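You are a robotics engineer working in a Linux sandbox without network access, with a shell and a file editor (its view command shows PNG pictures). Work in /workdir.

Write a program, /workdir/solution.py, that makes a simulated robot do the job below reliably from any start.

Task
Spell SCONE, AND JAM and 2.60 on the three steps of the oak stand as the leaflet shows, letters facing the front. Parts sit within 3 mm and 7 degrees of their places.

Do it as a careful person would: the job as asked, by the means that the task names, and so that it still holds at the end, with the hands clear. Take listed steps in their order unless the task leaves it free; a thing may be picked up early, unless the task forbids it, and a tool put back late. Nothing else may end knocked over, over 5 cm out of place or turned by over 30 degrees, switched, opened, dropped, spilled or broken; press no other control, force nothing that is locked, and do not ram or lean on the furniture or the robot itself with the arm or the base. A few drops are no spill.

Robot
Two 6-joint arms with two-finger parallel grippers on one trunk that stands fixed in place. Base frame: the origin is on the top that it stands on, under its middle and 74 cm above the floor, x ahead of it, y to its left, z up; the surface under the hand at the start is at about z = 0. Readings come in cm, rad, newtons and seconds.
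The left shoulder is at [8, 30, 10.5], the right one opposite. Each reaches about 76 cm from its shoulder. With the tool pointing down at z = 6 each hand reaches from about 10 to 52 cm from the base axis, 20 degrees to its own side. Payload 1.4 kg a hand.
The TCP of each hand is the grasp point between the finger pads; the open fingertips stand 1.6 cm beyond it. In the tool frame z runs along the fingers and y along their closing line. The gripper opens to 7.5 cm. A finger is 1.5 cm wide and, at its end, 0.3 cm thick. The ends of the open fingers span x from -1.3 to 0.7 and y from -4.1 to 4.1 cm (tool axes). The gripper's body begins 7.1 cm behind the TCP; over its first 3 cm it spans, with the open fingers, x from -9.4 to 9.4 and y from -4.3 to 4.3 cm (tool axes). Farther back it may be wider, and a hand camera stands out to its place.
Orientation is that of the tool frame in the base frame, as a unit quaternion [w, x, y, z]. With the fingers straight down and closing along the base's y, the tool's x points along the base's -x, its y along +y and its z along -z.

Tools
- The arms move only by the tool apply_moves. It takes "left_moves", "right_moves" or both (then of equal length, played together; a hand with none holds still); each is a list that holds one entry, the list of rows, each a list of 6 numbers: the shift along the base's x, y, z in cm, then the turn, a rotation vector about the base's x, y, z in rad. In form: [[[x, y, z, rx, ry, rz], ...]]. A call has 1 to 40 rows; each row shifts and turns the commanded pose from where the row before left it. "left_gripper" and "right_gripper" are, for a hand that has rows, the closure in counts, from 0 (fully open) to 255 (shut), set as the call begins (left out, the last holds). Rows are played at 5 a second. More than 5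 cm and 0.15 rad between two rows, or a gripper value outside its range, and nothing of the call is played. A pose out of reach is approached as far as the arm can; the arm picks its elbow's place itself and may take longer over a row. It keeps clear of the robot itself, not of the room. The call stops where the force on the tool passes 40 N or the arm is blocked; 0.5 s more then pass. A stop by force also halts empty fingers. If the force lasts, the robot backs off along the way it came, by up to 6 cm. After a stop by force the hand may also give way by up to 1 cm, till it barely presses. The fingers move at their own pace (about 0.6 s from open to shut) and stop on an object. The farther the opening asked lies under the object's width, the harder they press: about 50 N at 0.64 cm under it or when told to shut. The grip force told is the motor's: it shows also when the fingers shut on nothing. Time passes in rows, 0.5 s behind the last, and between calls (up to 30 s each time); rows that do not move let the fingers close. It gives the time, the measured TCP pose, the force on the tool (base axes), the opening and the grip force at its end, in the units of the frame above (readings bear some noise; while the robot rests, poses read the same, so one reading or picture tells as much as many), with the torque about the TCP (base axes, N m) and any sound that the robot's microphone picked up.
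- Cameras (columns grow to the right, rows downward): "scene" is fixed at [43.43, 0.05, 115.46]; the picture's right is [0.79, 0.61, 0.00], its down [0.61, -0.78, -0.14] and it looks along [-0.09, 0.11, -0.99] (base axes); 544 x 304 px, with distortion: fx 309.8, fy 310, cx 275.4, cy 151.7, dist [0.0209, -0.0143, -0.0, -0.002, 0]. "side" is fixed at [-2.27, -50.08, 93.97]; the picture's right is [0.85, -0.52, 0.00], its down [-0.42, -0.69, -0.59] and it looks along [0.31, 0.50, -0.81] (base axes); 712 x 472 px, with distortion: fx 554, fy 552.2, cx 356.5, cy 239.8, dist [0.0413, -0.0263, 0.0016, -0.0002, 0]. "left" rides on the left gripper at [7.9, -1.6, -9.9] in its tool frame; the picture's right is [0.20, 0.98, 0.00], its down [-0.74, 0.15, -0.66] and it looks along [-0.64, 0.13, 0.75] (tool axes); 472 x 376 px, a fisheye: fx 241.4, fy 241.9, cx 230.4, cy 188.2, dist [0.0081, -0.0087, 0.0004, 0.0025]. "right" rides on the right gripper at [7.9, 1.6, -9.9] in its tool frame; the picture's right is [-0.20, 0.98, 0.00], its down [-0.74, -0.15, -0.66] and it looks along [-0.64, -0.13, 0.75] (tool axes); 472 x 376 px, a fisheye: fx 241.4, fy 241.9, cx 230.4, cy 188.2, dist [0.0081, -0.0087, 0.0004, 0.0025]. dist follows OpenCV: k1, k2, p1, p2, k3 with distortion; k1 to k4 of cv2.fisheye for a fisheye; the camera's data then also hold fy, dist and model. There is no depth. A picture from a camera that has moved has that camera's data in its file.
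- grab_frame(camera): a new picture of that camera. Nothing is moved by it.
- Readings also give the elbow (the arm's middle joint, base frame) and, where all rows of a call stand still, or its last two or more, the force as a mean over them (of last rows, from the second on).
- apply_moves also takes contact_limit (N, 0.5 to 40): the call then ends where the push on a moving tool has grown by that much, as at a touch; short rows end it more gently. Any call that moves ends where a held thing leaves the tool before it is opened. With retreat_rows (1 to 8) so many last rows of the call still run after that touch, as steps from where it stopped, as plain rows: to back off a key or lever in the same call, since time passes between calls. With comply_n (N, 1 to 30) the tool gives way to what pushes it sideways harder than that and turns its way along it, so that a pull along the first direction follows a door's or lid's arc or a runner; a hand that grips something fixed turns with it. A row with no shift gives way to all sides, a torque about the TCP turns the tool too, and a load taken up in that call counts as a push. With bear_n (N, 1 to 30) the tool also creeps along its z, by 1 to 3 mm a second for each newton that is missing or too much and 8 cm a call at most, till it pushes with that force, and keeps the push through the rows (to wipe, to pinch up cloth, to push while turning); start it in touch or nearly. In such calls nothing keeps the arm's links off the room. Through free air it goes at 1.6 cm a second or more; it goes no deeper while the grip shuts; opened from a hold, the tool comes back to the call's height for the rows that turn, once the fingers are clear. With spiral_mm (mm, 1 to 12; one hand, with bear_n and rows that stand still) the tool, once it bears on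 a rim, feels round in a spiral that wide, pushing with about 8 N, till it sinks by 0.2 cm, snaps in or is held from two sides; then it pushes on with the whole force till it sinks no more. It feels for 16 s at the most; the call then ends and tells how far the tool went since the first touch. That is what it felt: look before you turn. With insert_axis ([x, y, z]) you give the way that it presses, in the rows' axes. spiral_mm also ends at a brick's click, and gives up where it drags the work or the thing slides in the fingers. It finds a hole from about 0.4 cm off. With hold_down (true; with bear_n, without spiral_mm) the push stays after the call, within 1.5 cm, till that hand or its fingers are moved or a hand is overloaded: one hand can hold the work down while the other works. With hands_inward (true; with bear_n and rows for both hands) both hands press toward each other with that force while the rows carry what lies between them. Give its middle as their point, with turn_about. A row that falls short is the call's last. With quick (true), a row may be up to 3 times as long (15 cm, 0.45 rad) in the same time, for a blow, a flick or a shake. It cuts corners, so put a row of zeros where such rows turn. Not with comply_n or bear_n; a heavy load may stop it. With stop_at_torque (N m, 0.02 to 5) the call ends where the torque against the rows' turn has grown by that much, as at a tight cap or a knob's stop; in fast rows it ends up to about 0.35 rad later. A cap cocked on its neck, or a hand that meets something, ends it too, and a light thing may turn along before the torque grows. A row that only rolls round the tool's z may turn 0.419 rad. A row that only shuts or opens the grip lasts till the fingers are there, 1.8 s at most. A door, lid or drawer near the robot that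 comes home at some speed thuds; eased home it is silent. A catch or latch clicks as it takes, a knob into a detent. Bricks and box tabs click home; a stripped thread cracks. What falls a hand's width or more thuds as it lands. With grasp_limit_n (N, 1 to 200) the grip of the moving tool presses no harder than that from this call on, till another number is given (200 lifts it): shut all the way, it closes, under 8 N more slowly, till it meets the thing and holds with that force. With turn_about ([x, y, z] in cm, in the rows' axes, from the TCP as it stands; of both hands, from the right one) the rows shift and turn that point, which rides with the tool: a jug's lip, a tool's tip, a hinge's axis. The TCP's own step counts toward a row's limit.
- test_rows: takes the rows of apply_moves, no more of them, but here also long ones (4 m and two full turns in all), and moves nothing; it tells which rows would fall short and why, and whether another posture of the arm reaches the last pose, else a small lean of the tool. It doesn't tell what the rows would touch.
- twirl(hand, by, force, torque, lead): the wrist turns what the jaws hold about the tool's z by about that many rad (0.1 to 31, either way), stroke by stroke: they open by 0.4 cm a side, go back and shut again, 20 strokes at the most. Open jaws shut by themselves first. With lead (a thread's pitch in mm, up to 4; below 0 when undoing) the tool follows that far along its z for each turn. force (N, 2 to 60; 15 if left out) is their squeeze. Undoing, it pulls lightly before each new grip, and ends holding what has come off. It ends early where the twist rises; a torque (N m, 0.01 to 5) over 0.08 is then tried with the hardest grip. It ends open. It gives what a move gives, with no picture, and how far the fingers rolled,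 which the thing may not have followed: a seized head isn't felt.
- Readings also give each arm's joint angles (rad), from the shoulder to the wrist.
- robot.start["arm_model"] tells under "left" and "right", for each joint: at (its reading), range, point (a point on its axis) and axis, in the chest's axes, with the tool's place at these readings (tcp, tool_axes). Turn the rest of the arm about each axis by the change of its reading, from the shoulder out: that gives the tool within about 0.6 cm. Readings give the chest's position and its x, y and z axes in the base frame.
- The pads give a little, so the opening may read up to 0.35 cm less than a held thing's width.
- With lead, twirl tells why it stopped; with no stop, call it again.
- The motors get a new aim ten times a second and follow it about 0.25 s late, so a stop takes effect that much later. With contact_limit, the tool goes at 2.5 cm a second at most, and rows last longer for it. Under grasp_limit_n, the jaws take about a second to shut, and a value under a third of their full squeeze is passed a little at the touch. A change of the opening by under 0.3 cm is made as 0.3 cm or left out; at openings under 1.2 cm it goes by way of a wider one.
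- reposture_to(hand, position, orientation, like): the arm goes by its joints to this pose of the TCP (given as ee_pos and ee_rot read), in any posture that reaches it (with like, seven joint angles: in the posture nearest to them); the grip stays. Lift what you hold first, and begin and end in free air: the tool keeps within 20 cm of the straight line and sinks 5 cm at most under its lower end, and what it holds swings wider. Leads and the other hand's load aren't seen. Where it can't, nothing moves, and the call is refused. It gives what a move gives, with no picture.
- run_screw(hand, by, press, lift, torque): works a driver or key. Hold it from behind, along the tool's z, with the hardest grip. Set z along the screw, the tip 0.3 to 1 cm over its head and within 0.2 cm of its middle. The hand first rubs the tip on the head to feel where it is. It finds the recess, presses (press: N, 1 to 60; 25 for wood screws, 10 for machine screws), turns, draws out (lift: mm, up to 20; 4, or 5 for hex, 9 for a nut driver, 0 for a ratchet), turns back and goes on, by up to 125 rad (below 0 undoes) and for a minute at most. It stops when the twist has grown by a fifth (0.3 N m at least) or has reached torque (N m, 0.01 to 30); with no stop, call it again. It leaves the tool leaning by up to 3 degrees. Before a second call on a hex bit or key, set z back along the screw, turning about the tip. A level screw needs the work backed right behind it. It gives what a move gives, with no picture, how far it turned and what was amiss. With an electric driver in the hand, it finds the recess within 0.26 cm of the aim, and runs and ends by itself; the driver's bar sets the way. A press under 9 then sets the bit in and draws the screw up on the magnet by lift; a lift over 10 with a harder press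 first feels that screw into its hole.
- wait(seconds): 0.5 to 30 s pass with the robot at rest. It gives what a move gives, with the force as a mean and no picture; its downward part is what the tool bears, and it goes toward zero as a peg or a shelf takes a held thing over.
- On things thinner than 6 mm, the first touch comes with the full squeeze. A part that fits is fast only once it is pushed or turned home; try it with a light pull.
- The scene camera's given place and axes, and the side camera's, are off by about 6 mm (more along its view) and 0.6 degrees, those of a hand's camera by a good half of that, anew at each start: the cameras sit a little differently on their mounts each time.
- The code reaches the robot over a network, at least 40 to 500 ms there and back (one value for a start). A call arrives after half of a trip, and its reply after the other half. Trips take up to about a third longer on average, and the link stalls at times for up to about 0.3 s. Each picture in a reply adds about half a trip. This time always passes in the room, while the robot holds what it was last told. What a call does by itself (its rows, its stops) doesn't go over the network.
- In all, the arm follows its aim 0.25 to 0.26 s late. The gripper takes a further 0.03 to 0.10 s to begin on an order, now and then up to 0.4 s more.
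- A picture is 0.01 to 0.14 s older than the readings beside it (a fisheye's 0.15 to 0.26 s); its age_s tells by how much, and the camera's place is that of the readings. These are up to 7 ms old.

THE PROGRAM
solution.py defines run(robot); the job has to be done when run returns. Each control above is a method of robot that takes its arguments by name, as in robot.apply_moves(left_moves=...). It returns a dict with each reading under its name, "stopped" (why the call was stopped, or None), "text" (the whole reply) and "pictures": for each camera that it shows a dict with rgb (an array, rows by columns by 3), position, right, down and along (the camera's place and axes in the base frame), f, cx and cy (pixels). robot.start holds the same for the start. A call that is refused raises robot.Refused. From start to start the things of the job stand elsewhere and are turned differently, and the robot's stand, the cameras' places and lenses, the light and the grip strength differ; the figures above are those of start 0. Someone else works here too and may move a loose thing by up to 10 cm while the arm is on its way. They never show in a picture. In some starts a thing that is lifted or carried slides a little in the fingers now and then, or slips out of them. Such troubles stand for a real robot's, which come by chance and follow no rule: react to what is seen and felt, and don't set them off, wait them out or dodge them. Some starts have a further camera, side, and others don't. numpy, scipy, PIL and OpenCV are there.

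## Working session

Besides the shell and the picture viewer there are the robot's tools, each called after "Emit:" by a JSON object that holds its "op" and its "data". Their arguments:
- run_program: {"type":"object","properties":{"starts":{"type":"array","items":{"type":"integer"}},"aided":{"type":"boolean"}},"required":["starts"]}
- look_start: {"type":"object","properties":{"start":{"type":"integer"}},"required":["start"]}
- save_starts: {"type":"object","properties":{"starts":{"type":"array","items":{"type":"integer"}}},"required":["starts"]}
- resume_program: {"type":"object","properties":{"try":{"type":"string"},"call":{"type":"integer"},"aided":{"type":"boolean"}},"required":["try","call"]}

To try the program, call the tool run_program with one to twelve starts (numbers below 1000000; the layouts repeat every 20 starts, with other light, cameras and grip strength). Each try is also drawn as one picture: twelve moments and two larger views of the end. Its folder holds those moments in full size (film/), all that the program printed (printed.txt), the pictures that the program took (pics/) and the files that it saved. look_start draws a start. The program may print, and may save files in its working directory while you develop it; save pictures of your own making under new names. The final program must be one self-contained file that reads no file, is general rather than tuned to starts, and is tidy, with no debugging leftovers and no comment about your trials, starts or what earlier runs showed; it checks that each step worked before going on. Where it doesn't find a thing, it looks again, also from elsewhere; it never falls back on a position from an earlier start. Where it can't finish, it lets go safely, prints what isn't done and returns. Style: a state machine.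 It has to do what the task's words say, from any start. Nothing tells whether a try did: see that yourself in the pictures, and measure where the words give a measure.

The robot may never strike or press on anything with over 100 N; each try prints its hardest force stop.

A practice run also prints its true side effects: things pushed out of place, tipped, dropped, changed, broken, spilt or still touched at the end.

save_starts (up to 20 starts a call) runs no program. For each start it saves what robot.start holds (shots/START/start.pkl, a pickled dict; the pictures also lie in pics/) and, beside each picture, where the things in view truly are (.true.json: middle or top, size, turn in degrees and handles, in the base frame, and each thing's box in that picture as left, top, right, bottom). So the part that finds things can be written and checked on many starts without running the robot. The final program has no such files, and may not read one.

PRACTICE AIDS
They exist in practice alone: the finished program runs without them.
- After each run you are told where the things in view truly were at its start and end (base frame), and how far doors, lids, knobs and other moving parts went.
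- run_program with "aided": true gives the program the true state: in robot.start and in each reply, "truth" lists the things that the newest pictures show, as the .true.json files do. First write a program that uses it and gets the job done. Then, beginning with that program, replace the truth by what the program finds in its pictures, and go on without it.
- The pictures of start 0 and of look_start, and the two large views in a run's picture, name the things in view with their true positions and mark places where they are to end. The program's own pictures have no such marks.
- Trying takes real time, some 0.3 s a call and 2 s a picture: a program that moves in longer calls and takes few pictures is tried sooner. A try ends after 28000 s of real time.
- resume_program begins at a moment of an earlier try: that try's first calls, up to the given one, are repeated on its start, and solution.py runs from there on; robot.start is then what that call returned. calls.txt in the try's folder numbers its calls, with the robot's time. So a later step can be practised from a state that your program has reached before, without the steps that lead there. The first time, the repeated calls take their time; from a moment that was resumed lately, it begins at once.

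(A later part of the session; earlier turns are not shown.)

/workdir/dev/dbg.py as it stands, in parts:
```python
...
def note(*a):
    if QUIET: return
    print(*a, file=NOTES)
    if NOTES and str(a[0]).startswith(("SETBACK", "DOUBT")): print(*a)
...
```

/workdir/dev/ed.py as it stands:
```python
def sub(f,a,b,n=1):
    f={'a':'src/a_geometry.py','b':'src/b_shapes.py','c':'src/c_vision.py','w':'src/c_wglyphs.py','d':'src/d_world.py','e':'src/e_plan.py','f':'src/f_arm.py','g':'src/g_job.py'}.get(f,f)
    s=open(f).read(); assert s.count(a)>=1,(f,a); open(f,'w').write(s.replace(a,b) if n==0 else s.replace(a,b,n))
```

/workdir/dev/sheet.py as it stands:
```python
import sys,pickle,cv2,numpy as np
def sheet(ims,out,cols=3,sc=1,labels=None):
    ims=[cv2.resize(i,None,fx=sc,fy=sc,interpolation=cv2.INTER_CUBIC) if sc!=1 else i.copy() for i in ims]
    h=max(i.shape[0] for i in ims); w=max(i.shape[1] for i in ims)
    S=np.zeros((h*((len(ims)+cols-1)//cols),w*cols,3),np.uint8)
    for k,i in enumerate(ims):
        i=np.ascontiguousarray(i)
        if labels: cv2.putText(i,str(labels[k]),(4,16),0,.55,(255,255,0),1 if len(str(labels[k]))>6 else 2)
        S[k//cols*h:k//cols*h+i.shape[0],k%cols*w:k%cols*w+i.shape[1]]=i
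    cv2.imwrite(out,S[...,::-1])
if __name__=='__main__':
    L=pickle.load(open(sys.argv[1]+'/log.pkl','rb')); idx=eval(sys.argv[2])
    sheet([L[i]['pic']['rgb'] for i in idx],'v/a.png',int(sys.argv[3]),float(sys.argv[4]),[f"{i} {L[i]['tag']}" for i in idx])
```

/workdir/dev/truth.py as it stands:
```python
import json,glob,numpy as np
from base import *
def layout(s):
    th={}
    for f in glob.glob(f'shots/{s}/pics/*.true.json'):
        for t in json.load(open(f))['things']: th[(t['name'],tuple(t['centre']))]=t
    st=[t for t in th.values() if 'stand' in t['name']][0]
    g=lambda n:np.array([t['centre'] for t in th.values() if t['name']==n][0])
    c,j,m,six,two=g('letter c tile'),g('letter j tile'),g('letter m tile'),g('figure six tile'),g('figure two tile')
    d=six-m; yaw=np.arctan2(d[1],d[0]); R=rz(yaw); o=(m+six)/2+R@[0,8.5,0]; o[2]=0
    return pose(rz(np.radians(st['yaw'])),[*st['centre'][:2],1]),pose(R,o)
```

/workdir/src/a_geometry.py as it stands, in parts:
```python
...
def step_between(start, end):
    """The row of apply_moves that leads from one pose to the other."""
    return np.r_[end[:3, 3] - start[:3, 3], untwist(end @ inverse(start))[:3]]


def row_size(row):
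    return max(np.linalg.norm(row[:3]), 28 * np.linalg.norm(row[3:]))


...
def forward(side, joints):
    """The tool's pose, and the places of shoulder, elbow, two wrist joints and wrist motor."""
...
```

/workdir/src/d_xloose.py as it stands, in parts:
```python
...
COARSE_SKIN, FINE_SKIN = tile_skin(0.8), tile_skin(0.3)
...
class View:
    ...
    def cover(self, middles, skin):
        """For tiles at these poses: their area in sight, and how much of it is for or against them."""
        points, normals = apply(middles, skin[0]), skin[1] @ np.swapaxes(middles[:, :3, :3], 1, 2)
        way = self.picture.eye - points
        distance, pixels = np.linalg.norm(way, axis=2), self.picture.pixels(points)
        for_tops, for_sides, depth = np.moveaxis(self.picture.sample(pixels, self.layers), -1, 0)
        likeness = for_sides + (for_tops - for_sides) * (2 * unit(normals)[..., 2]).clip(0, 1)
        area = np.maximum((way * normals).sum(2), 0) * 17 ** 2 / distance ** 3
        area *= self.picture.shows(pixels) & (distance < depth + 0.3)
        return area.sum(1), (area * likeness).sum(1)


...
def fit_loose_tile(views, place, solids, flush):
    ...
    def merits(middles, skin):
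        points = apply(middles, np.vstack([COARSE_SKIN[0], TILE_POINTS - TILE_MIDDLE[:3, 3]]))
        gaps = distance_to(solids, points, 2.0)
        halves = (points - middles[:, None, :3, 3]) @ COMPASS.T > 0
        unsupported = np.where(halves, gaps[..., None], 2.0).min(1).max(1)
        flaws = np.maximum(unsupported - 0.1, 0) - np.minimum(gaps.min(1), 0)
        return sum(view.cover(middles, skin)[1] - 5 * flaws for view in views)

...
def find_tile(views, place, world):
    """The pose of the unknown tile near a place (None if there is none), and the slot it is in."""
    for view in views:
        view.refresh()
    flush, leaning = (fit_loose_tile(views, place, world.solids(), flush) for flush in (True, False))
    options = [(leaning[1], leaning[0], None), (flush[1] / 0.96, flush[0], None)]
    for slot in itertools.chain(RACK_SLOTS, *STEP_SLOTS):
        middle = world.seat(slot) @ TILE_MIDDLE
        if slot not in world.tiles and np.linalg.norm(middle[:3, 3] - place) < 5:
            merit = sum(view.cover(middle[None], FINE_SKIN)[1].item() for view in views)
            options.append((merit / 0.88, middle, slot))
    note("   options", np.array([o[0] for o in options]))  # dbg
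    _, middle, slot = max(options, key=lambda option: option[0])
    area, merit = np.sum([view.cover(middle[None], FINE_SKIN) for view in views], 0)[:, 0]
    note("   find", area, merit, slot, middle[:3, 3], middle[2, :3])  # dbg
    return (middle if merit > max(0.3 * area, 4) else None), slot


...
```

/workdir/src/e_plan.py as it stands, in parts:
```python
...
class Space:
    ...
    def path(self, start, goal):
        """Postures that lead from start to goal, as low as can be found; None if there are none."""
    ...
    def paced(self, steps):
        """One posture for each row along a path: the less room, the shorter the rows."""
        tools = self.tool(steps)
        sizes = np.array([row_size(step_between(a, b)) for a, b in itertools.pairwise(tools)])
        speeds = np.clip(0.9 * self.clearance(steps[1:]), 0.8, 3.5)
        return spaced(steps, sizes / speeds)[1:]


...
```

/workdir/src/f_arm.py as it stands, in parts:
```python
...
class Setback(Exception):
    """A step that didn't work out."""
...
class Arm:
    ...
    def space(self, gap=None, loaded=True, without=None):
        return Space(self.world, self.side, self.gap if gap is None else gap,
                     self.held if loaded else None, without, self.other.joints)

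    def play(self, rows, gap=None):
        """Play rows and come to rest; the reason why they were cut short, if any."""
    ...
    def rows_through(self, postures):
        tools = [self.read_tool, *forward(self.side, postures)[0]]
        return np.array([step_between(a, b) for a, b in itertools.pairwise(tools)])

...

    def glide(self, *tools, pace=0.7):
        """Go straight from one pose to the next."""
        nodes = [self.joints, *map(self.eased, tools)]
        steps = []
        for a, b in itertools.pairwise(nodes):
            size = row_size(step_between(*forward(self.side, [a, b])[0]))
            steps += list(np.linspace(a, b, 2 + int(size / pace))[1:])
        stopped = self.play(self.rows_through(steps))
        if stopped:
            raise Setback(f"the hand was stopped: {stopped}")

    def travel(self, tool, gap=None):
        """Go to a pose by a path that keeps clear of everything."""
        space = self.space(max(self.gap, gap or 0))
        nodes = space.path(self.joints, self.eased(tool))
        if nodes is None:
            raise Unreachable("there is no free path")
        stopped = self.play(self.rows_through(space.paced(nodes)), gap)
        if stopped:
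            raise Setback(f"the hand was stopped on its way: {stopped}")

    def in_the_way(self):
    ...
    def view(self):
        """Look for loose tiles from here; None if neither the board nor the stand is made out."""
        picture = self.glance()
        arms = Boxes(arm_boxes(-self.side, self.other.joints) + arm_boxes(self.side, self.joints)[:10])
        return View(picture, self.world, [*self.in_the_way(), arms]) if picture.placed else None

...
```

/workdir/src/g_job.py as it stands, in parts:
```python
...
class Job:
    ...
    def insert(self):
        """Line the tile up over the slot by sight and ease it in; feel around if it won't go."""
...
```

```bash
cd /workdir; cat src/e_plan.py; cat dev/dbg.py dev/x_drop2.py dev/ed.py
```

```text
# ------------------------------------------------------------------------------------- planning

# A grip is the tool's pose in the frame of the tile that it holds.

def slot_grips():
    """The grips by the faces of a standing tile's head, and what speaks against each."""
    grips, costs = [], []
    for flip, tilt, depth in itertools.product((0, np.pi), range(-20, 46, 5), (1.0, 1.7)):
        grips.append(shift(z=TILE_HEIGHT - depth) @ turn("z", flip) @ turn("y", -tilt * DEGREE)
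                     @ DOWN @ shift(*-PAD))
        costs.append((tilt - 5) ** 2 / 900 + 0.4 * (depth < 1.5))
    return np.array(grips), np.array(costs)


def loose_grips():
    """Grips from all round by a tile's faces, long edges or ends, and what speaks against each."""
    families = [(np.eye(4), itertools.product((-0.6, 0.6), [0], (-1.6, 0, 1.6))),
                (turn("z", np.pi / 2), [(0, 0, z) for z in (-1.8, 0, 1.8)]),
                (turn("x", np.pi / 2), [(x, 0, 0) for x in (-0.9, 0, 0.9)])]
    tips = np.array([(FINGER_FRONT, 0, FINGER[0, 0]), (FINGER[0, 1], 0, FINGER[0, 0])]) - PAD
    grips, costs = [], []
    for closing, anchors in families:
        for anchor, flip, angle in itertools.product(anchors, (0, np.pi), range(0, 360, 10)):
            pads = closing @ turn("y", angle * DEGREE) @ turn("z", flip)
            through = np.copysign(1, pads[1, 2]) * (abs(pads[1, 1]) < 0.5)
            spare = TILE_THICKNESS / 2 - 0.15 - (through * apply(pads, tips)[:, 1]).max()
            grips.append(TILE_MIDDLE @ shift(*anchor) @ shift(y=through * spare) @ pads @ shift(*-PAD))
            costs.append(0.3 * np.linalg.norm(anchor))
    return np.array(grips), np.array(costs)


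def upright(pose):
    return pose[2, 2] > 0.9


def width_in(grips):
    return np.abs(grips[..., :3, 1]) @ TILE_SIZE


def by_faces(grips):
    return width_in(grips) < 2 * TILE_THICKNESS


SLOT_GRIPS = slot_grips()
ALL_GRIPS = tuple(map(np.concatenate, zip(SLOT_GRIPS, loose_grips())))
TAKING_GAP, LEAVING_GAP = 2.3, 1.35
LOOSE_PLAY = 1.0                            # how much wider than a loose tile the fingers open
HOVER, FREE = 0.4, 0.8                      # heights of a tile's foot over a slot's mouth
PATH_MARGIN = 1.8
CLEAR_VIEW = np.array([-0.3, 0.0, 1.0])     # the way a hand's camera looks past the fingertips

# A slot leaves a tile some play, the more the less deep it is in: leaning keeps the fingers off
# the stand's back board.
TAKING_LEANS = np.array([0, 2.5, -2.5]) * DEGREE
LEAVING_LEANS = np.array([0, 2.5, -2.5, 5, -5]) * DEGREE


# Loose tiles are put down at these spots on the bare table, in front of the board or beside it.
SPOTS = [Spot(resting(turn("z", yaw) @ side, x, y, 0.0) @ inverse(TILE_MIDDLE))
         for x, y in ((-47.5, -6), (-15, -20), (15, -20), (47.5, -6))
         for yaw in np.arange(12) * np.pi / 6 for side in RESTING]
WOBBLES = shift(*PAD) @ turn("y", np.radians([-1.5, 1.5])) @ shift(*-PAD)


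def let_go_height(lean):
    return -0.8 if abs(lean) > 3 * DEGREE else -1.05


def lifted(tools, height):
    """The tool (or tools) moved as nearly upward as the plane between its fingers allows."""
    tools = np.array(tools)
    tools[..., :3, 3] += height * unit(UP - tools[..., 2:3, 1] * tools[..., :3, 1])
    return tools


def off_tile(tile, grip):
    """The tool's pose with its open fingers just above the tile that it is to take or has left."""
    tool = tile @ grip
    heights = (apply(tile, TILE_POINTS) - apply(tool, PAD)) @ (lifted(tool, 1) - tool)[:3, 3]
    return lifted(tool, heights.max() + 0.9)


def tipped(side, tool, pivot, angle):
    """The tool tipped about a point, its fingers away from the arm's foot: this spares the wrist."""
    axis = unit(np.cross(apply(tool, -WRIST_TO_TCP) - arm_foot(side), (0, 0, 1)))
    return shift(*pivot) @ twist([*angle * axis, 0, 0, 0]) @ shift(*-pivot) @ tool


def cramp(room):
    """What it costs to work with a joint so near its stop."""
    return np.where(room < 0.04, np.inf, (np.maximum(0.16 - room, 0) / 0.1) ** 2)


class Space:
    """The room that one arm has. Postures are joint angles as its motors read them."""

    def __init__(self, world, side, gap=0.0, held=None, without=None, other_arm=None):
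        self.world, self.side, self.error, self.gap = world, side, world.joint_error(side), gap
        load = np.zeros((0, 3)) if held is None else apply(held, TILE_POINTS)
        self.skin = np.vstack([hand_points(side, 0.0), load])
        self.opening = np.vstack([hand_points(side, 1.0), load]) - self.skin
        self.solids = world.solids(without) + world.hazards
        if other_arm is not None:
            self.solids.append(Boxes(arm_boxes(-side, other_arm)))

    def posture(self, tool):
        return backward(self.side, tool) - self.error

    def tool(self, posture):
        return forward(self.side, posture + self.error)[0]

    def clearance(self, postures, gaps=None, horizon=4.0):
        """For each posture, the least distance of arm, hand and load from anything else."""
        tool, chain = forward(self.side, postures + self.error)
        shoulder, elbow, wrist, last, motor = chain
        stretches = [(0.6 * shoulder + 0.4 * elbow, elbow, 6), (elbow, wrist, 8), (wrist, last, 3),
                     (motor, motor, 1), (last, apply(tool, [(-4.4, 0, -12)])[:, 0], 3)]
        links = np.concatenate([np.linspace(*stretch, axis=1) for stretch in stretches], 1)
        radii = np.where(np.arange(links.shape[1]) < 6, 5.0, 3.4)
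        gaps = self.gap if gaps is None else gaps
        skin, foot = apply(tool, self.skin + np.multiply.outer(gaps, self.opening)), arm_foot(self.side)
        return np.hstack([distance_to(self.solids, skin, horizon),
                          distance_to(self.solids, links, horizon + 5.0) - radii,
                          distance_to_rod(skin[:, ::3], foot * (1, 1, 0), foot + 3 * UP) - 7.6,
                          distance_to_rod(skin[:, ::3], shoulder, elbow) - 5.4]).min(1)

    def judge(self, tools, gaps=None, horizon=4.0):
        """Joint room and clearance at a table of tool poses."""
        shape = tools.shape[:-2]
        postures = self.posture(tools.reshape(-1, 4, 4))
        gaps = np.broadcast_to(self.gap if gaps is None else gaps, shape).ravel()
        room, clearance = joint_room(postures), np.full(len(postures), -9.0)
        if (room > 0).any():
            clearance[room > 0] = self.clearance(postures[room > 0], gaps[room > 0], horizon)
        return room.reshape(shape), clearance.reshape(shape)

    def docking(self, stop, grips, taking):
        """What it costs to work at a slot with each grip (inf: can't be done), and the best lean."""
        leans, gap, least = (TAKING_LEANS, TAKING_GAP, 0.3) if taking else (LEAVING_LEANS, LEAVING_GAP, 0)
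        tiles = np.array([[self.world.over(stop, height, lean)
                           for height in (let_go_height(lean), FREE)] for lean in leans])
        room, clearance = (v.min(2) for v in self.judge(tiles @ grips[:, None, None], gap, 1.0))
        cost = cramp(room) + 2 * np.abs(leans) + 3 * np.maximum(least + 0.7 - clearance, 0) ** 2
        cost[clearance < least] = np.inf
        return cost.min(1), leans[cost.argmin(1)]

    def costs(self, stop, grips, taking):
        """What it costs to take or leave a tile at a stop with each grip."""
        costs, tools = np.full(len(grips), np.inf), self.world.seat(*stop) @ grips
        fit = tools[:, 2, 2] < -0.55
        if isinstance(stop.place, Slot):
            fit &= by_faces(grips) & (apply(grips, [PAD])[:, 0, 2] > 3.2)
            if fit.any():
                costs[fit] = self.docking(stop, grips[fit], taking)[0]
            return costs
        fit &= by_faces(grips) | taking | (not upright(stop.place.pose))
        fit &= joint_room(self.posture(tools)) > 0.04
        if fit.any():
            tools = tools[fit, None]
            room, clearance = self.judge(np.hstack([tools @ WOBBLES, lifted(tools, 0.7), lifted(tools, 2.5)]),
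                                         width_in(grips[fit, None]) + LOOSE_PLAY, 1.0)
            cost = cramp(room.min(1)) + 1 + tools[:, 0, 2, 2] + 5 * np.mean((0.8 - clearance).clip(0) ** 2, 1)
            costs[fit] = np.where(clearance.min(1) < 0.08, np.inf, cost)
        return costs

    def standoff(self, tool, across):
        """A pose a little above this one with more room; `across` is the slot's frame."""
        options = list(itertools.product((0, -1.5, 1.5), (0, -1.8, 1.8), (2.2, 1.0), (0, 0.1, 0.2)))
        tools = np.array([shift(*across[:3, :3] @ way) @ tipped(self.side, tool, tool[:3, 3], tilt)
                          for *way, tilt in options])
        room, clearance = self.judge(tools)
        effort = np.abs(options) @ (0.1, 0.1, 0, 2)
        merit = np.minimum(clearance, PATH_MARGIN + 0.3) + 25 * np.minimum(room, 0.08) - effort
        return tools[merit.argmax()]

    def viewpoint(self, mount, targets, distance, earlier, facing, posture):
        """The merit and the pose of the tool that best shows its camera the targets.

        It looks against the direction `facing`, and from another side than the earlier eyes.
        """
        middle, count = targets.mean(0), 700
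        swing = np.arctan2(*(middle - arm_foot(self.side))[1::-1])
        tools = (turn("z", swing) @ turn("y", RANDOM.uniform(-1.1, 0.2, count))
                 @ turn("x", RANDOM.uniform(-0.8, 0.8, count))
                 @ turn("z", RANDOM.uniform(-1.9, 1.9, count)) @ DOWN)
        rays = unit(tools[:, :3, :3] @ CLEAR_VIEW)
        eyes = middle - rays * distance * RANDOM.uniform(0.9, 1.3, (count, 1))
        tools[:, :3, 3] = eyes - (tools @ mount)[:, :3, 3]
        room, clearance = self.judge(tools)
        free = (room > 0.08) & (clearance > 2.5) & (tools[:, 2, 3] > middle[2] + 6.5)
        if not free.any():
            return -np.inf, None
        tools, eyes, rays, solids = tools[free], eyes[free], rays[free], self.world.solids()
        seen = [(in_sight(targets, eye, solids) & (unit(targets - eye) @ ray > 0.8)).mean()
                for eye, ray in zip(eyes, rays)]
        novelty = np.min([np.full(len(rays), 0.7), *(
            np.linalg.norm(rays - unit(middle - eye), axis=1) for eye in earlier)], 0)
        merit = (1.5 * np.array(seen) + novelty - rays @ facing
                 - span(self.posture(tools), posture) / 200)
        return merit.max(), tools[merit.argmax()]

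    def path(self, start, goal):
        """Postures that lead from start to goal, as low as can be found; None if there are none."""
        ends = np.array([start, goal])
        at_ends, ceiling = self.clearance(ends) - 0.25, self.tool(ends)[:, 2, 3].max() + 2.5
        widening = 0.2      # how fast the room has to grow on leaving a tight end

        def blocked(steps):
            needed = (at_ends + widening * span(steps[:, None], ends)).min(1).clip(max=PATH_MARGIN)
            return (self.clearance(steps) < needed) | (self.tool(steps)[:, 2, 3] > ceiling)

        def grow(tree, target):
            branch = min(tree, key=lambda nodes: span(nodes[-1], target))
            steps = filled([branch[-1], target])
            bad = blocked(steps)
            tree.append(branch + [steps[max(bad.argmax() - 2, 0)] if bad.any() else target])
            return tree[-1]

        trees, target = ([[start]], [[goal]]), start
        for attempt in range(900):
            one, other = trees[::-1] if attempt % 2 else trees
            first = grow(one, target)
            second = grow(other, first[-1])
            if second[-1] is first[-1]:
                nodes = first + second[-2::-1]
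                steps = filled(nodes[::-1] if attempt % 2 else nodes)
                note("   path", attempt)  # dbg
                return straightened(steps, blocked) if attempt else steps
            if attempt > 150:
                ceiling, widening = min(ceiling + 0.1, 40.0), widening * 0.996
            target = self.stray(start, goal, ceiling)
        return None

    def stray(self, start, goal, ceiling):
        """A random posture near the way between two others."""
        share, reach = RANDOM.uniform(-0.2, 1.2, 2).clip(0, 1), RANDOM.uniform(0.2, 1)
        between = start + np.repeat(share, (5, 1)) * (goal - start)
        tool = self.tool(between + 0.25 * reach * RANDOM.normal(size=6))
        tool[:2, 3] += 10 * reach * RANDOM.normal(size=2)
        tool[2, 3] = RANDOM.uniform(min(tool[2, 3], ceiling - 3), ceiling)
        return self.posture(tool).clip(JOINT_MIN + 0.06, JOINT_MAX - 0.06)

    def paced(self, steps):
        """One posture for each row along a path: the less room, the shorter the rows."""
        tools = self.tool(steps)
        sizes = np.array([row_size(step_between(a, b)) for a, b in itertools.pairwise(tools)])
        speeds = np.clip(0.9 * self.clearance(steps[1:]), 0.8, 3.5)
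        return spaced(steps, sizes / speeds)[1:]


def spaced(steps, lengths):
    """Postures along a path, about one unit of the given lengths apart."""
    marks = np.r_[0, np.cumsum(lengths + 1e-9)]
    ticks = np.linspace(0, marks[-1], 2 + int(marks[-1]))
    return np.stack([np.interp(ticks, marks, joint) for joint in np.transpose(steps)], 1)


def filled(nodes):
    nodes = np.array(nodes)
    return spaced(nodes, span(nodes[1:], nodes[:-1]) / 1.2)


def straightened(steps, blocked):
    """Shorten a path by straightening some of the joints' courses over random stretches."""
    for _ in range(90):
        i, j = sorted(RANDOM.integers(-2, len(steps) + 2, size=2).clip(0, len(steps) - 1))
        straight = np.linspace(steps[i], steps[j], j - i + 1)
        trial = np.where(RANDOM.random(6) < RANDOM.uniform(0.3, 1.3), straight, steps[i:j + 1])
        if span(trial, steps[i:j + 1]).max() > 0.3 and not blocked(trial).any():
            steps = filled([*steps[:i], *trial, *steps[j + 1:]])
    return steps


Transfer = namedtuple("Transfer", "cost side grip source target")


class Router:
    """Finds the arms, grips and stopovers by which a tile gets to its goal."""

    STOPOVER_COST = 5.0

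    def __init__(self, world, goal, source, barred):
        self.goal, self.source, self.barred = Stop(goal, False), source, barred
        vacated = source.place if source else None
        self.spaces = [Space(world, side, without=vacated) for side in SIDES]
        free = [slot for slot in itertools.chain(RACK_SLOTS, *STEP_SLOTS)
                if (slot not in world.tiles or slot == vacated) and GOALS.get(slot) != GOALS[goal]]
        self.slots = [Stop(slot, turned) for slot in free for turned in (False, True)]
        middles = np.array([(world.seat(spot) @ TILE_MIDDLE)[:3, 3] + (0, 0, 4) for spot in SPOTS])
        self.spots = [Stop(spot, False) for spot, room
                      in zip(SPOTS, distance_to(self.spaces[0].solids, middles[None])[0]) if room > 4.2]

    def costs(self, stops, grips, taking):
        """A table of stops by arms by grips; where a step has failed, it costs more."""
        return np.array([[space.costs(stop, grips, taking) + 4.0 * self.barred.count((space.side, stop))
                          for space in self.spaces] for stop in stops])

    def onward(self, stopovers, grips, grip_costs):
        """What it costs to get the tile from the goal itself and from each stopover to the goal."""
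        stops = [self.goal, *stopovers]
        take, leave = (self.costs(stops, grips, taking) for taking in (True, False))
        take[[isinstance(stop.place, Slot) for stop in stops], :, len(SLOT_GRIPS[0]):] = np.inf
        onward = np.r_[0, np.full(len(stopovers), np.inf)]
        for _ in range(4):
            best = (leave + onward[:, None, None]).min(0)
            onward[1:] = (take + best + grip_costs).min((1, 2))[1:] + self.STOPOVER_COST
        return onward

    def transfer(self, grips, costs, allowed, stopovers):
        """The best transfer to an allowed place, given what each arm's grips have cost.

        It may lead to no stopover (0), to a spare slot (1) or to a spot as well (2).
        """
        usable = np.isfinite(costs).any(0)
        grips, costs = grips[usable], costs[:, usable]
        targets = [self.goal, *[[], self.slots, self.slots + self.spots][stopovers]]
        wanted = np.array([stop != self.source and allowed(stop.place) for stop in targets])
        if not (usable.any() and wanted.any()):
            return Transfer(np.inf, None, None, self.source, None)
        onward = self.onward(targets[1:], *(ALL_GRIPS if stopovers > 1 else SLOT_GRIPS))
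        onward[~wanted] = np.inf
        total = costs + self.costs(targets, grips, False) + onward[:, None, None]
        target, arm, grip = np.unravel_index(total.argmin(), total.shape)
        return Transfer(total.min(), SIDES[arm], grips[grip], self.source, targets[target])

    def from_source(self, stopovers):
        """The best transfer of the tile; after failures, chance brings other grips into play."""
        place = self.source.place
        grips, grip_costs = ALL_GRIPS if isinstance(place, Spot) else SLOT_GRIPS
        costs = (self.costs([self.source], grips, True)[0] + grip_costs
                 + 0.5 * len(self.barred) * RANDOM.random(len(grips)))
        return self.transfer(grips, costs, lambda target: place.sure or not upright(target.pose),
                             stopovers)

    def from_hand(self, side, grip, allowed, stopovers):
        costs = np.where(np.equal(SIDES, side), 0, np.inf)[:, None]
        return self.transfer(grip[None], costs, allowed, stopovers)


def best_transfer(options):
    """The best of the transfers that `options` gives, with as few kinds of stopover as will do."""
    for stopovers, enough in enumerate((Router.STOPOVER_COST, 3 * Router.STOPOVER_COST, np.inf)):
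        best = min(options(stopovers), key=lambda transfer: transfer.cost)
        if best.cost < enough:
            return best
    return None


# ---- development only
import pickle, time, traceback
np.set_printoptions(precision=3, suppress=True, linewidth=220)
LOG = []; QUIET = False; NOTES = None
def note(*a):
    if QUIET: return
    print(*a, file=NOTES)
    if NOTES and str(a[0]).startswith(("SETBACK", "DOUBT")): print(*a)
def keep(tag, picture, arm=None, **more):
    d = dict(tag=tag, pic=picture.lens, pose=picture.pose.copy(), truth=getattr(picture, 'truth', None), **more)
    if arm is not None:
        w = arm.world
        d.update(state=w.state.copy(), cov=w.covariance.copy(), side=arm.side, joints=arm.joints, tool=arm.tool, mount=arm.mount, gap=arm.gap,
                 held=None if arm.held is None else arm.held.copy(), tiles={tuple(k if isinstance(k, Slot) else untwist(k.pose)): tuple(v) for k, v in w.tiles.items()})
    LOG.append(d); note(f"  [pic {len(LOG)-1} {tag}]")
def guarded(body, robot):
    global NOTES
    t = time.time(); NOTES = open('notes.txt', 'w')
    try: body(robot)
    except Exception: traceback.print_exc(file=__import__('sys').stdout)
    finally:
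        NOTES.close(); pickle.dump(LOG, open('log.pkl', 'wb')); print('real', round(time.time() - t))


class DropJob(Job):
    dropped = ()

    def carry(self):
        arm = self.arm
        if self.goal not in self.dropped:
            self.dropped += (self.goal,)
            if RNG.random() < 0.35:
                self.plan_docking()
                space = arm.space(); steps = space.path(arm.joints, arm.eased(space.standoff(self.hand_at(FREE), self.world.seat(*self.transfer.target))))
                rows = arm.rows_through(space.paced(steps)); k = RNG.integers(1, len(rows) - 1)
                if not arm.play(rows[:k]): arm.play(rows[k:k + 2], gap=1.6)
                note("LOST (test)", self.glyph, arm.tool[:3, 3])
                raise Setback("test drop")
        return super().carry()


def run(robot):
    global RNG
    RNG = np.random.default_rng(int(abs(robot.start["left_ee_pos"][0]) * 1000 + robot.start["pictures"]["left"]["f"] * 100))
    guarded(lambda r: DropJob(r).run(), robot)
def sub(f,a,b,n=1):
    f={'a':'src/a_geometry.py','b':'src/b_shapes.py','c':'src/c_vision.py','w':'src/c_wglyphs.py','d':'src/d_world.py','e':'src/e_plan.py','f':'src/f_arm.py','g':'src/g_job.py'}.get(f,f)
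    s=open(f).read(); assert s.count(a)>=1,(f,a); open(f,'w').write(s.replace(a,b) if n==0 else s.replace(a,b,n))
```

```bash
cd /workdir; ls runs/014_start61 | head; head -c 1500 runs/014_start61/calls.txt; grep -n "missed" runs/014_start61/notes.txt | head -5; cat dev/lib.py | head -60; cat dev/x_test.py | head -50
```

```text
calls.txt
film
film.png
log
notes.txt
pics
printed.txt
solution.py
1 0.4 s grab_frame
2 5.4 s apply_moves
3 5.8 s grab_frame
4 9.2 s apply_moves
5 9.6 s grab_frame
6 13.4 s apply_moves
7 15.9 s apply_moves
8 16.3 s grab_frame
9 19.6 s apply_moves
10 19.9 s grab_frame
11 23.6 s apply_moves
12 29.4 s apply_moves
13 29.8 s grab_frame
14 32.8 s apply_moves
15 34.5 s apply_moves
16 34.9 s grab_frame
17 37.9 s apply_moves
18 41.1 s apply_moves
19 42.8 s apply_moves
20 45.3 s apply_moves
21 47.6 s apply_moves
22 48.0 s grab_frame
23 50.9 s apply_moves
24 51.3 s grab_frame
25 56.2 s apply_moves
26 56.6 s grab_frame
27 62.9 s apply_moves
28 63.2 s grab_frame
29 85.8 s apply_moves
30 86.2 s grab_frame
31 89.0 s apply_moves
32 89.4 s grab_frame
33 92.2 s apply_moves
34 94.1 s apply_moves
35 95.8 s apply_moves
36 96.2 s grab_frame
37 100.1 s apply_moves
38 107.3 s apply_moves
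39 107.7 s grab_frame
40 110.4 s apply_moves
41 110.8 s grab_frame
42 113.3 s apply_moves
43 115.2 s apply_moves
44 117.7 s apply_moves
45 120.6 s apply_moves
46 121.0 s grab_frame
47 123.9 s apply_moves
48 124.3 s grab_frame
49 127.6 s apply_moves
50 128.0 s grab_frame
51 129.7 s apply_moves
52 130.1 s grab_frame
53 135.1 s apply_moves
54 135.5 s grab_frame
55 137.2 s apply_moves
56 137.6 s grab_frame
57 139.3 s apply_moves
58 139.7 s grab_frame
59 144.8 s apply_moves
60 145.2 s grab_frame
61 150.9 s apply_moves
62 151.3 s grab_frame
63 168.6 s apply_moves
64 168.9 s grab_frame
65 172.2 s apply_moves
66 177.1 s apply_moves
67 177.5 s grab_frame
68 179.8 s apply_moves
69 180.2 s gr1215:setback: the fingers missed the tile
1261:setback: the fingers missed the tile
1322:setback: the fingers missed the tile
1961:setback: the fingers missed the tile
2157:setback: the fingers missed the tile
import sys,pickle,glob,time; sys.path.insert(0,'/workdir/dev')
exec(''.join(open(f).read() for f in sorted(glob.glob('/workdir/src/*.py'))+['/workdir/dev/dbg.py']))
from sheet import sheet
def load(r): return pickle.load(open(glob.glob(f'/workdir/runs/{r}/log.pkl')[0],'rb'))
def restore(d):
    p=Picture(d['pic']); p.pose=d['pose']; w=World(); w.located=True
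    if 'state' in d:
        w.state=d['state'].copy(); w.covariance=d['cov'].copy(); w.tiles={(Slot(*k) if len(k)==4 else Spot(twist(k))):Tile(*v) for k,v in d['tiles'].items()}
    return p,w
def hand(d):
    o=[Boxes(hand_boxes(d['gap']),d['tool'],.12)]
    if d.get('held') is not None: o.append(Boxes(TILE_BOX,d['tool']@d['held'],.15))
    return o
def overlay(p,wires,sc=3,crop=None,gamma=.7):
    im=(255*(np.asarray(p.lens['rgb'])/255.)**gamma).astype(np.uint8); im=cv2.resize(im,None,fx=sc,fy=sc,interpolation=cv2.INTER_CUBIC)
    for w,c in zip(wires,[(255,0,0),(0,255,255),(0,255,0),(255,0,255)]):
        for u,v in p.pixels(w[:,0]): cv2.circle(im,(int((u+.5)*sc*4-2),int((v+.5)*sc*4-2)),3,c,-1,cv2.LINE_AA,2)
    return im if crop is None else im[crop[1]*sc:crop[3]*sc,crop[0]*sc:crop[2]*sc]
def one(r,i): return pickle.load(open(f'/workdir/runs/{r}/log/{i}.pkl','rb'))
def view_of(d):
    p,w=restore(d); return View(p,w,hand(d)+[Boxes(arm_boxes(-d['side'],d['other'])+arm_boxes(d['side'],d['joints'])[:10])] if 'other' in d else hand(d))


def run(robot):
    import pickle
    world = World(); left, right = Arm(robot, world, "left"), Arm(robot, world, "right"); left.other, right.other = right, left
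    seed = int(robot.start["pictures"]["left"]["f"] * 1000); rng = np.random.default_rng(seed); t0 = time.time(); out = []
    global QUIET; QUIET = True
    for arm, gap in ((left, 2.0), (right, 6.6)):
        s = arm.side
        arm.other.rise(9); arm.other.park()
        arm.travel(planar(*arm_foot(s)[:2], s * 10 * DEGREE, 28.0) @ shift(x=28.0) @ turn("y", -40 * DEGREE) @ DOWN, gap)
        n = 0
        while n < 550:
            p = rng.uniform((2, -25, 0.5), (32, 55, 16)) if n % 3 == 0 else np.array([6, 30, 0]) + rng.uniform((0, -20, .5), (22, 20, 14))
            p = p * (1, s, 1)
            swing = np.arctan2(*(p - arm_foot(s))[1::-1])
            tool = shift(*p) @ turn("z", swing) @ turn("y", rng.uniform(-1, .9)) @ turn("x", rng.uniform(-1, 1)) @ turn("z", rng.uniform(-2, 2)) @ DOWN
            q = backward(s, tool)
            if joint_room(q) < .04 or np.abs(forward(s, q)[0] - tool).max() > .01: continue
            n += 1; steps = np.linspace(arm.joints, q, 41)[1:]
            r = robot.test_rows(**{f"{arm.name}_moves": [arm.rows_through(steps).tolist()]})
            out.append((s, arm.gap, arm.other.joints, steps, r["text"]))
    pickle.dump(out, open("rows.pkl", "wb")); print(time.time() - t0)
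```

```bash
cd /workdir; sed -n 1190,1240p runs/014_start61/notes.txt | cut -c1-190; sed -n 1245,1275p runs/014_start61/notes.txt | cut -c1-190
```

```text
   board n=387 share=0.69 blur=5.1 [ 0.001  0.009 -0.004 -0.21  -0.134 -0.121]
  [pic 191 glance]
   options [16.124  8.361]
   find 18.707542689393527 16.124429066112132 None [ 27.206 -37.244   2.25 ] [0.469 0.882 0.05 ]
   readings [(1.02, 'N'), (0.59, 'N'), (0.93, 'N'), (0.54, 'N')]
FOUND N None [ 37.51  -10.448   2.25 ] [ 0.469 -0.882 -0.05 ]
STATE choose
===== N cost 20.70 side -1 width 5.6 tilt 48 ('board', array([ 40.305, -10.346,   2.389]), array([ 0.469, -0.882, -0.05 ]), False) ('board', array([-12.2, -20. ,   0.4]), array([ 0., -1.,  0
STATE gather
   path 0
  > 21 rows t=1253.9 gap=6.63 F=[ 0.4 -0.4  1.4] {'right_gripper': 30}  [ 24.096 -34.056   8.734]
   stand n=48 share=0.71 blur=3.6 [-0.001  0.003 -0.    -0.046 -0.033 -0.167]
   board n=461 share=0.56 blur=1.5 [-0.004 -0.     0.002  0.102 -0.093  0.11 ]
  [pic 192 glance]
   tile n=124 near=45 far=62 [ 0.002  0.052 -0.022  0.048  0.174 -0.135]
  > 27 rows t=1260.9 gap=6.63 F=[0.5 0.  0.3]   [ 23.89  -33.96    8.595]
   stand n=49 share=0.70 blur=0.8 [ 0.001  0.001  0.001 -0.044  0.06  -0.024]
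   board n=454 share=0.56 blur=0.7 [-0.001 -0.001 -0.001  0.025 -0.039  0.038]
  [pic 193 glance]
  > 40 rows t=1269.6 gap=6.63 F=[0.4 0.1 0.7]   [ 23.878 -33.968   8.571]
  > 36 rows t=1277.7 gap=6.63 F=[0.9 0.  0.9]   [ 23.888 -33.968   8.571]
  > 36 rows t=1285.8 gap=6.63 F=[ 0.1  0.  -0.1]   [ 23.888 -33.968   8.571]
   off [ 0.03   0.332  0.53  -2.572  3.107 -5.235] [ 0.1  0.  -0.1]
  > 3 rows t=1287.7 gap=0.0 F=[-0.3  0.3  0. ] {'right_gripper': 255}  [ 23.93  -33.852   8.581]
  > 3 rows t=1289.6 gap=6.6 F=[ 0.7  0.9 -0.8] {'right_gripper': 30}  [ 23.918 -33.945   8.632]
setback: the fingers missed the tile
STATE regroup
  > 8 rows t=1292.1 gap=6.6 F=[ 0.4  0.8 -0.4]   [ 23.645 -34.743  11.98 ]
STATE choose
STATE search
   path 0
  > 13 rows t=1295.7 gap=2.29 F=[-1.4  0.4 -0.7] {'right_gripper': 176}  [ 27.643 -32.968  17.34 ]
   board n=317 share=0.73 blur=4.4 [ 0.     0.004  0.002 -0.042 -0.009 -0.065]
  [pic 194 glance]
   examine [ 27.319 -37.031   2.528]
   path 0
  > 6 rows t=1298.7 gap=2.29 F=[-0.7  1.2 -1. ] {'right_gripper': 176}  [ 26.289 -35.62   14.773]
   board n=241 share=0.64 blur=3.9 [-0.002  0.004  0.001 -0.102 -0.051 -0.065]
  [pic 195 glance]
   path 0
  > 17 rows t=1303.9 gap=2.29 F=[ 0.1  0.1 -0.6] {'right_gripper': 176}  [ 29.075 -37.837  11.739]
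   stand n=270 share=0.83 blur=2.9 [-0.001  0.004  0.007 -0.109  0.09  -0.207]
   board n=405 share=0.73 blur=0.8 [-0.002 -0.002 -0.001 -0.011 -0.03   0.026]
  [pic 196 glance]
   path 0
  > 11 rows t=1307.9 gap=2.29 F=[ 0.5 -0.5  1.6] {'right_gripper': 176}  [ 27.432 -39.954  11.426]
   stand n=285 share=0.73 blur=2.2 [-0.005  0.002 -0.003  0.081 -0.118 -0.226]
   board n=837 share=0.65 blur=0.7 [-0.     0.003  0.    -0.027  0.057  0.039]
  [pic 197 glance]
   options [30.24  22.691]
   find 33.605203019342326 30.2402505685653 None [ 27.21  -37.349   2.314] [ 0.551 -0.834 -0.016]
STATE gather
   path 0
  > 12 rows t=1322.5 gap=6.66 F=[-0.2 -0.2 -0.9] {'right_gripper': 30}  [ 24.572 -37.605   7.88 ]
   stand n=166 share=0.60 blur=2.9 [-0.     0.007 -0.002 -0.008 -0.031 -0.254]
   board n=431 share=0.61 blur=1.4 [-0.007 -0.002  0.001  0.043 -0.158  0.187]
  [pic 198 glance]
   tile n=143 near=78 far=82 [ 0.052 -0.004 -0.026  0.159  0.314  0.072]
  > 8 rows t=1324.4 gap=6.66 F=[ 0.7 -1.3  1.2]   [ 24.671 -37.463   7.641]
   stand n=164 share=0.56 blur=1.0 [ 0.002  0.003  0.003 -0.104  0.124 -0.068]
   board n=426 share=0.61 blur=0.9 [-0.002 -0.002 -0.     0.042 -0.063  0.079]
  [pic 199 glance]
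  > 12 rows t=1326.1 gap=6.66 F=[-0.5 -1.2  0.3]   [ 24.67  -37.509   7.652]
  > 21 rows t=1331.2 gap=6.66 F=[-0.8 -0.5  0.1]   [ 25.844 -37.419   4.839]
   off [-0.018  0.023 -0.034 -0.693 -0.089 -1.379] [-0.8 -0.5  0.1]
  > 3 rows t=1333.1 gap=0.0 F=[-0.5 -0.3  0.4] {'right_gripper': 255}  [ 25.833 -37.439   4.841]
  > 3 rows t=1335.0 gap=6.58 F=[0.5 0.2 0.7] {'right_gripper': 30}  [ 25.792 -37.439   4.804]
setback: the fingers missed the tile
STATE regroup
  > 7 rows t=1336.5 gap=6.58 F=[ 0.1 -0.4 -0.6]   [ 25.986 -37.416   6.421]
STATE choose
STATE search
   path 9
  > 26 rows t=1338.1 gap=2.31 F=[0.9 0.8 0.3] {'right_gripper': 176}  [ 25.886 -37.133   6.836]
   stand n=151 share=0.60 blur=1.7 [ 0.003  0.003 -0.003  0.051 -0.058 -0.05 ]
   board n=371 share=0.59 blur=1.0 [-0.005 -0.003  0.     0.04  -0.097  0.127]
  [pic 200 glance]
   examine [ 27.113 -37.412   2.105]
   path 0
  > 20 rows t=1342.7 gap=2.31 F=[0.9 0.2 0. ] {'right_gripper': 176}  [ 25.897 -37.081   6.779]
   stand n=152 share=0.59 blur=0.7 [ 0.002  0.002  0.001 -0.028  0.044 -0.047]
   board n=368 share=0.61 blur=0.7 [-0.002 -0.002 -0.001  0.025 -0.051  0.058]
```

```bash
cd /workdir; cat > /tmp/e1.py <<'EOF'
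import sys; sys.path.insert(0,'dev')
from ed import sub
sub('f','''    def glide(self, *tools, pace=0.7):''','''    def follow(self, postures, gap=None):
        """Move through the postures, and see that the hand gets to the last of them."""
        stopped = self.play(self.rows_through(postures), gap)
        if stopped:
            raise Setback(f"the hand was stopped: {stopped}")
        note("   arrival", round(row_size(step_between(self.read_tool, forward(self.side, postures[-1])[0])), 2))  # dbg
        if row_size(step_between(self.read_tool, forward(self.side, postures[-1])[0])) > 3.0:
            raise Setback("the hand has fallen short")

    def glide(self, *tools, pace=0.7):''')
sub('f','''        stopped = self.play(self.rows_through(steps))
        if stopped:
            raise Setback(f"the hand was stopped: {stopped}")
''','''        self.follow(steps)
''')
sub('f','''        stopped = self.play(self.rows_through(space.paced(nodes)), gap)
        if stopped:
            raise Setback(f"the hand was stopped on its way: {stopped}")
''','''        self.follow(space.paced(nodes), gap)
''')
sub('src/d_xloose.py','''    area, merit = np.sum([view.cover(middle[None], FINE_SKIN) for view in views], 0)[:, 0]
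    note("   find", area, merit, slot, middle[:3, 3], middle[2, :3])  # dbg
    return (middle if merit > max(0.3 * area, 4) else None), slot''','''    merit = sum(view.cover(middle[None], FINE_SKIN) for view in views)
    note("   find", merit, slot, middle[:3, 3], middle[2, :3])  # dbg
    return (middle if merit > 2 else None), slot''')
sub('src/d_xloose.py','view.cover(middles, skin)[1] - 5','view.cover(middles, skin) - 5')
sub('src/d_xloose.py','FINE_SKIN)[1].item() for','FINE_SKIN).item() for')
sub('src/d_xloose.py','"""For tiles at these poses: their area in sight, and how much of it is for or against them."""','"""For tiles at these poses: how much of their area in sight speaks for them."""')
sub('src/d_xloose.py','return area.sum(1), (area * likeness).sum(1)','return (area * likeness).sum(1)')
EOF
python3 /tmp/e1.py; grep -n "cover" dev/*.py | cut -c1-150; cat dev/t_route.py
```

```text
dev/t_ep.py:12:    A=[fit_loose_tile(vs,place,w.solids(),f) for f in (1,0)]; pose,m=A[int(A[0][1]/.96<A[1][1])]; cov=np.array([v.cover(pose[None],FINE
dev/t_loose.py:26:    A=[fit_loose_tile(vs[-3:],seed,w.solids(),f) for f in (1,0)]; pose,m=A[int(A[0][1]<.96*A[1][1])]; cov=np.array([v.cover(pose[Non
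import sys; sys.path.insert(0,'dev')
from lib import *
from truth import layout
import lib; lib.QUIET=True
for s in eval(sys.argv[1]):
    S,B=layout(s); w=World(); w.put('board',B,1,1); w.put('stand',inverse(B)@S,1,1); w.located=True
    w.tiles={sl:Tile(g,False) for sl,g in zip(RACK_SLOTS,TILE_SET)}; o=''; t=time.time(); ok=lambda p:p in GOALS and w.tiles.get(p)==Tile(GOALS[p],False)
    for k in range(25):
        goal=next((g for g in GOALS if not ok(g)),None)
        if goal is None: break
        R=[Router(w,goal,Stop(p,t_.turned),[]) for p,t_ in w.tiles.items() if t_.glyph==GOALS[goal] and not ok(p)]
        T=best_transfer(lambda n:[r.from_source(n) for r in R])
        if T is None: o+=' NONE'; break
        P=T.target.place
        o+=f" {GOALS[goal]}{'LR'[T.side<0]}{T.cost:.1f}"+('' if P==goal else '>SPOT' if isinstance(P,Spot) else f'>{P.owner[0]}{"t"*T.target.turned}')
        del w.tiles[T.source.place]; w.tiles[P]=Tile(GOALS[goal],T.target.turned)
    print(s,f'{np.degrees(heading(S)):.0f} {time.time()-t:.0f}s',o,flush=True)
```

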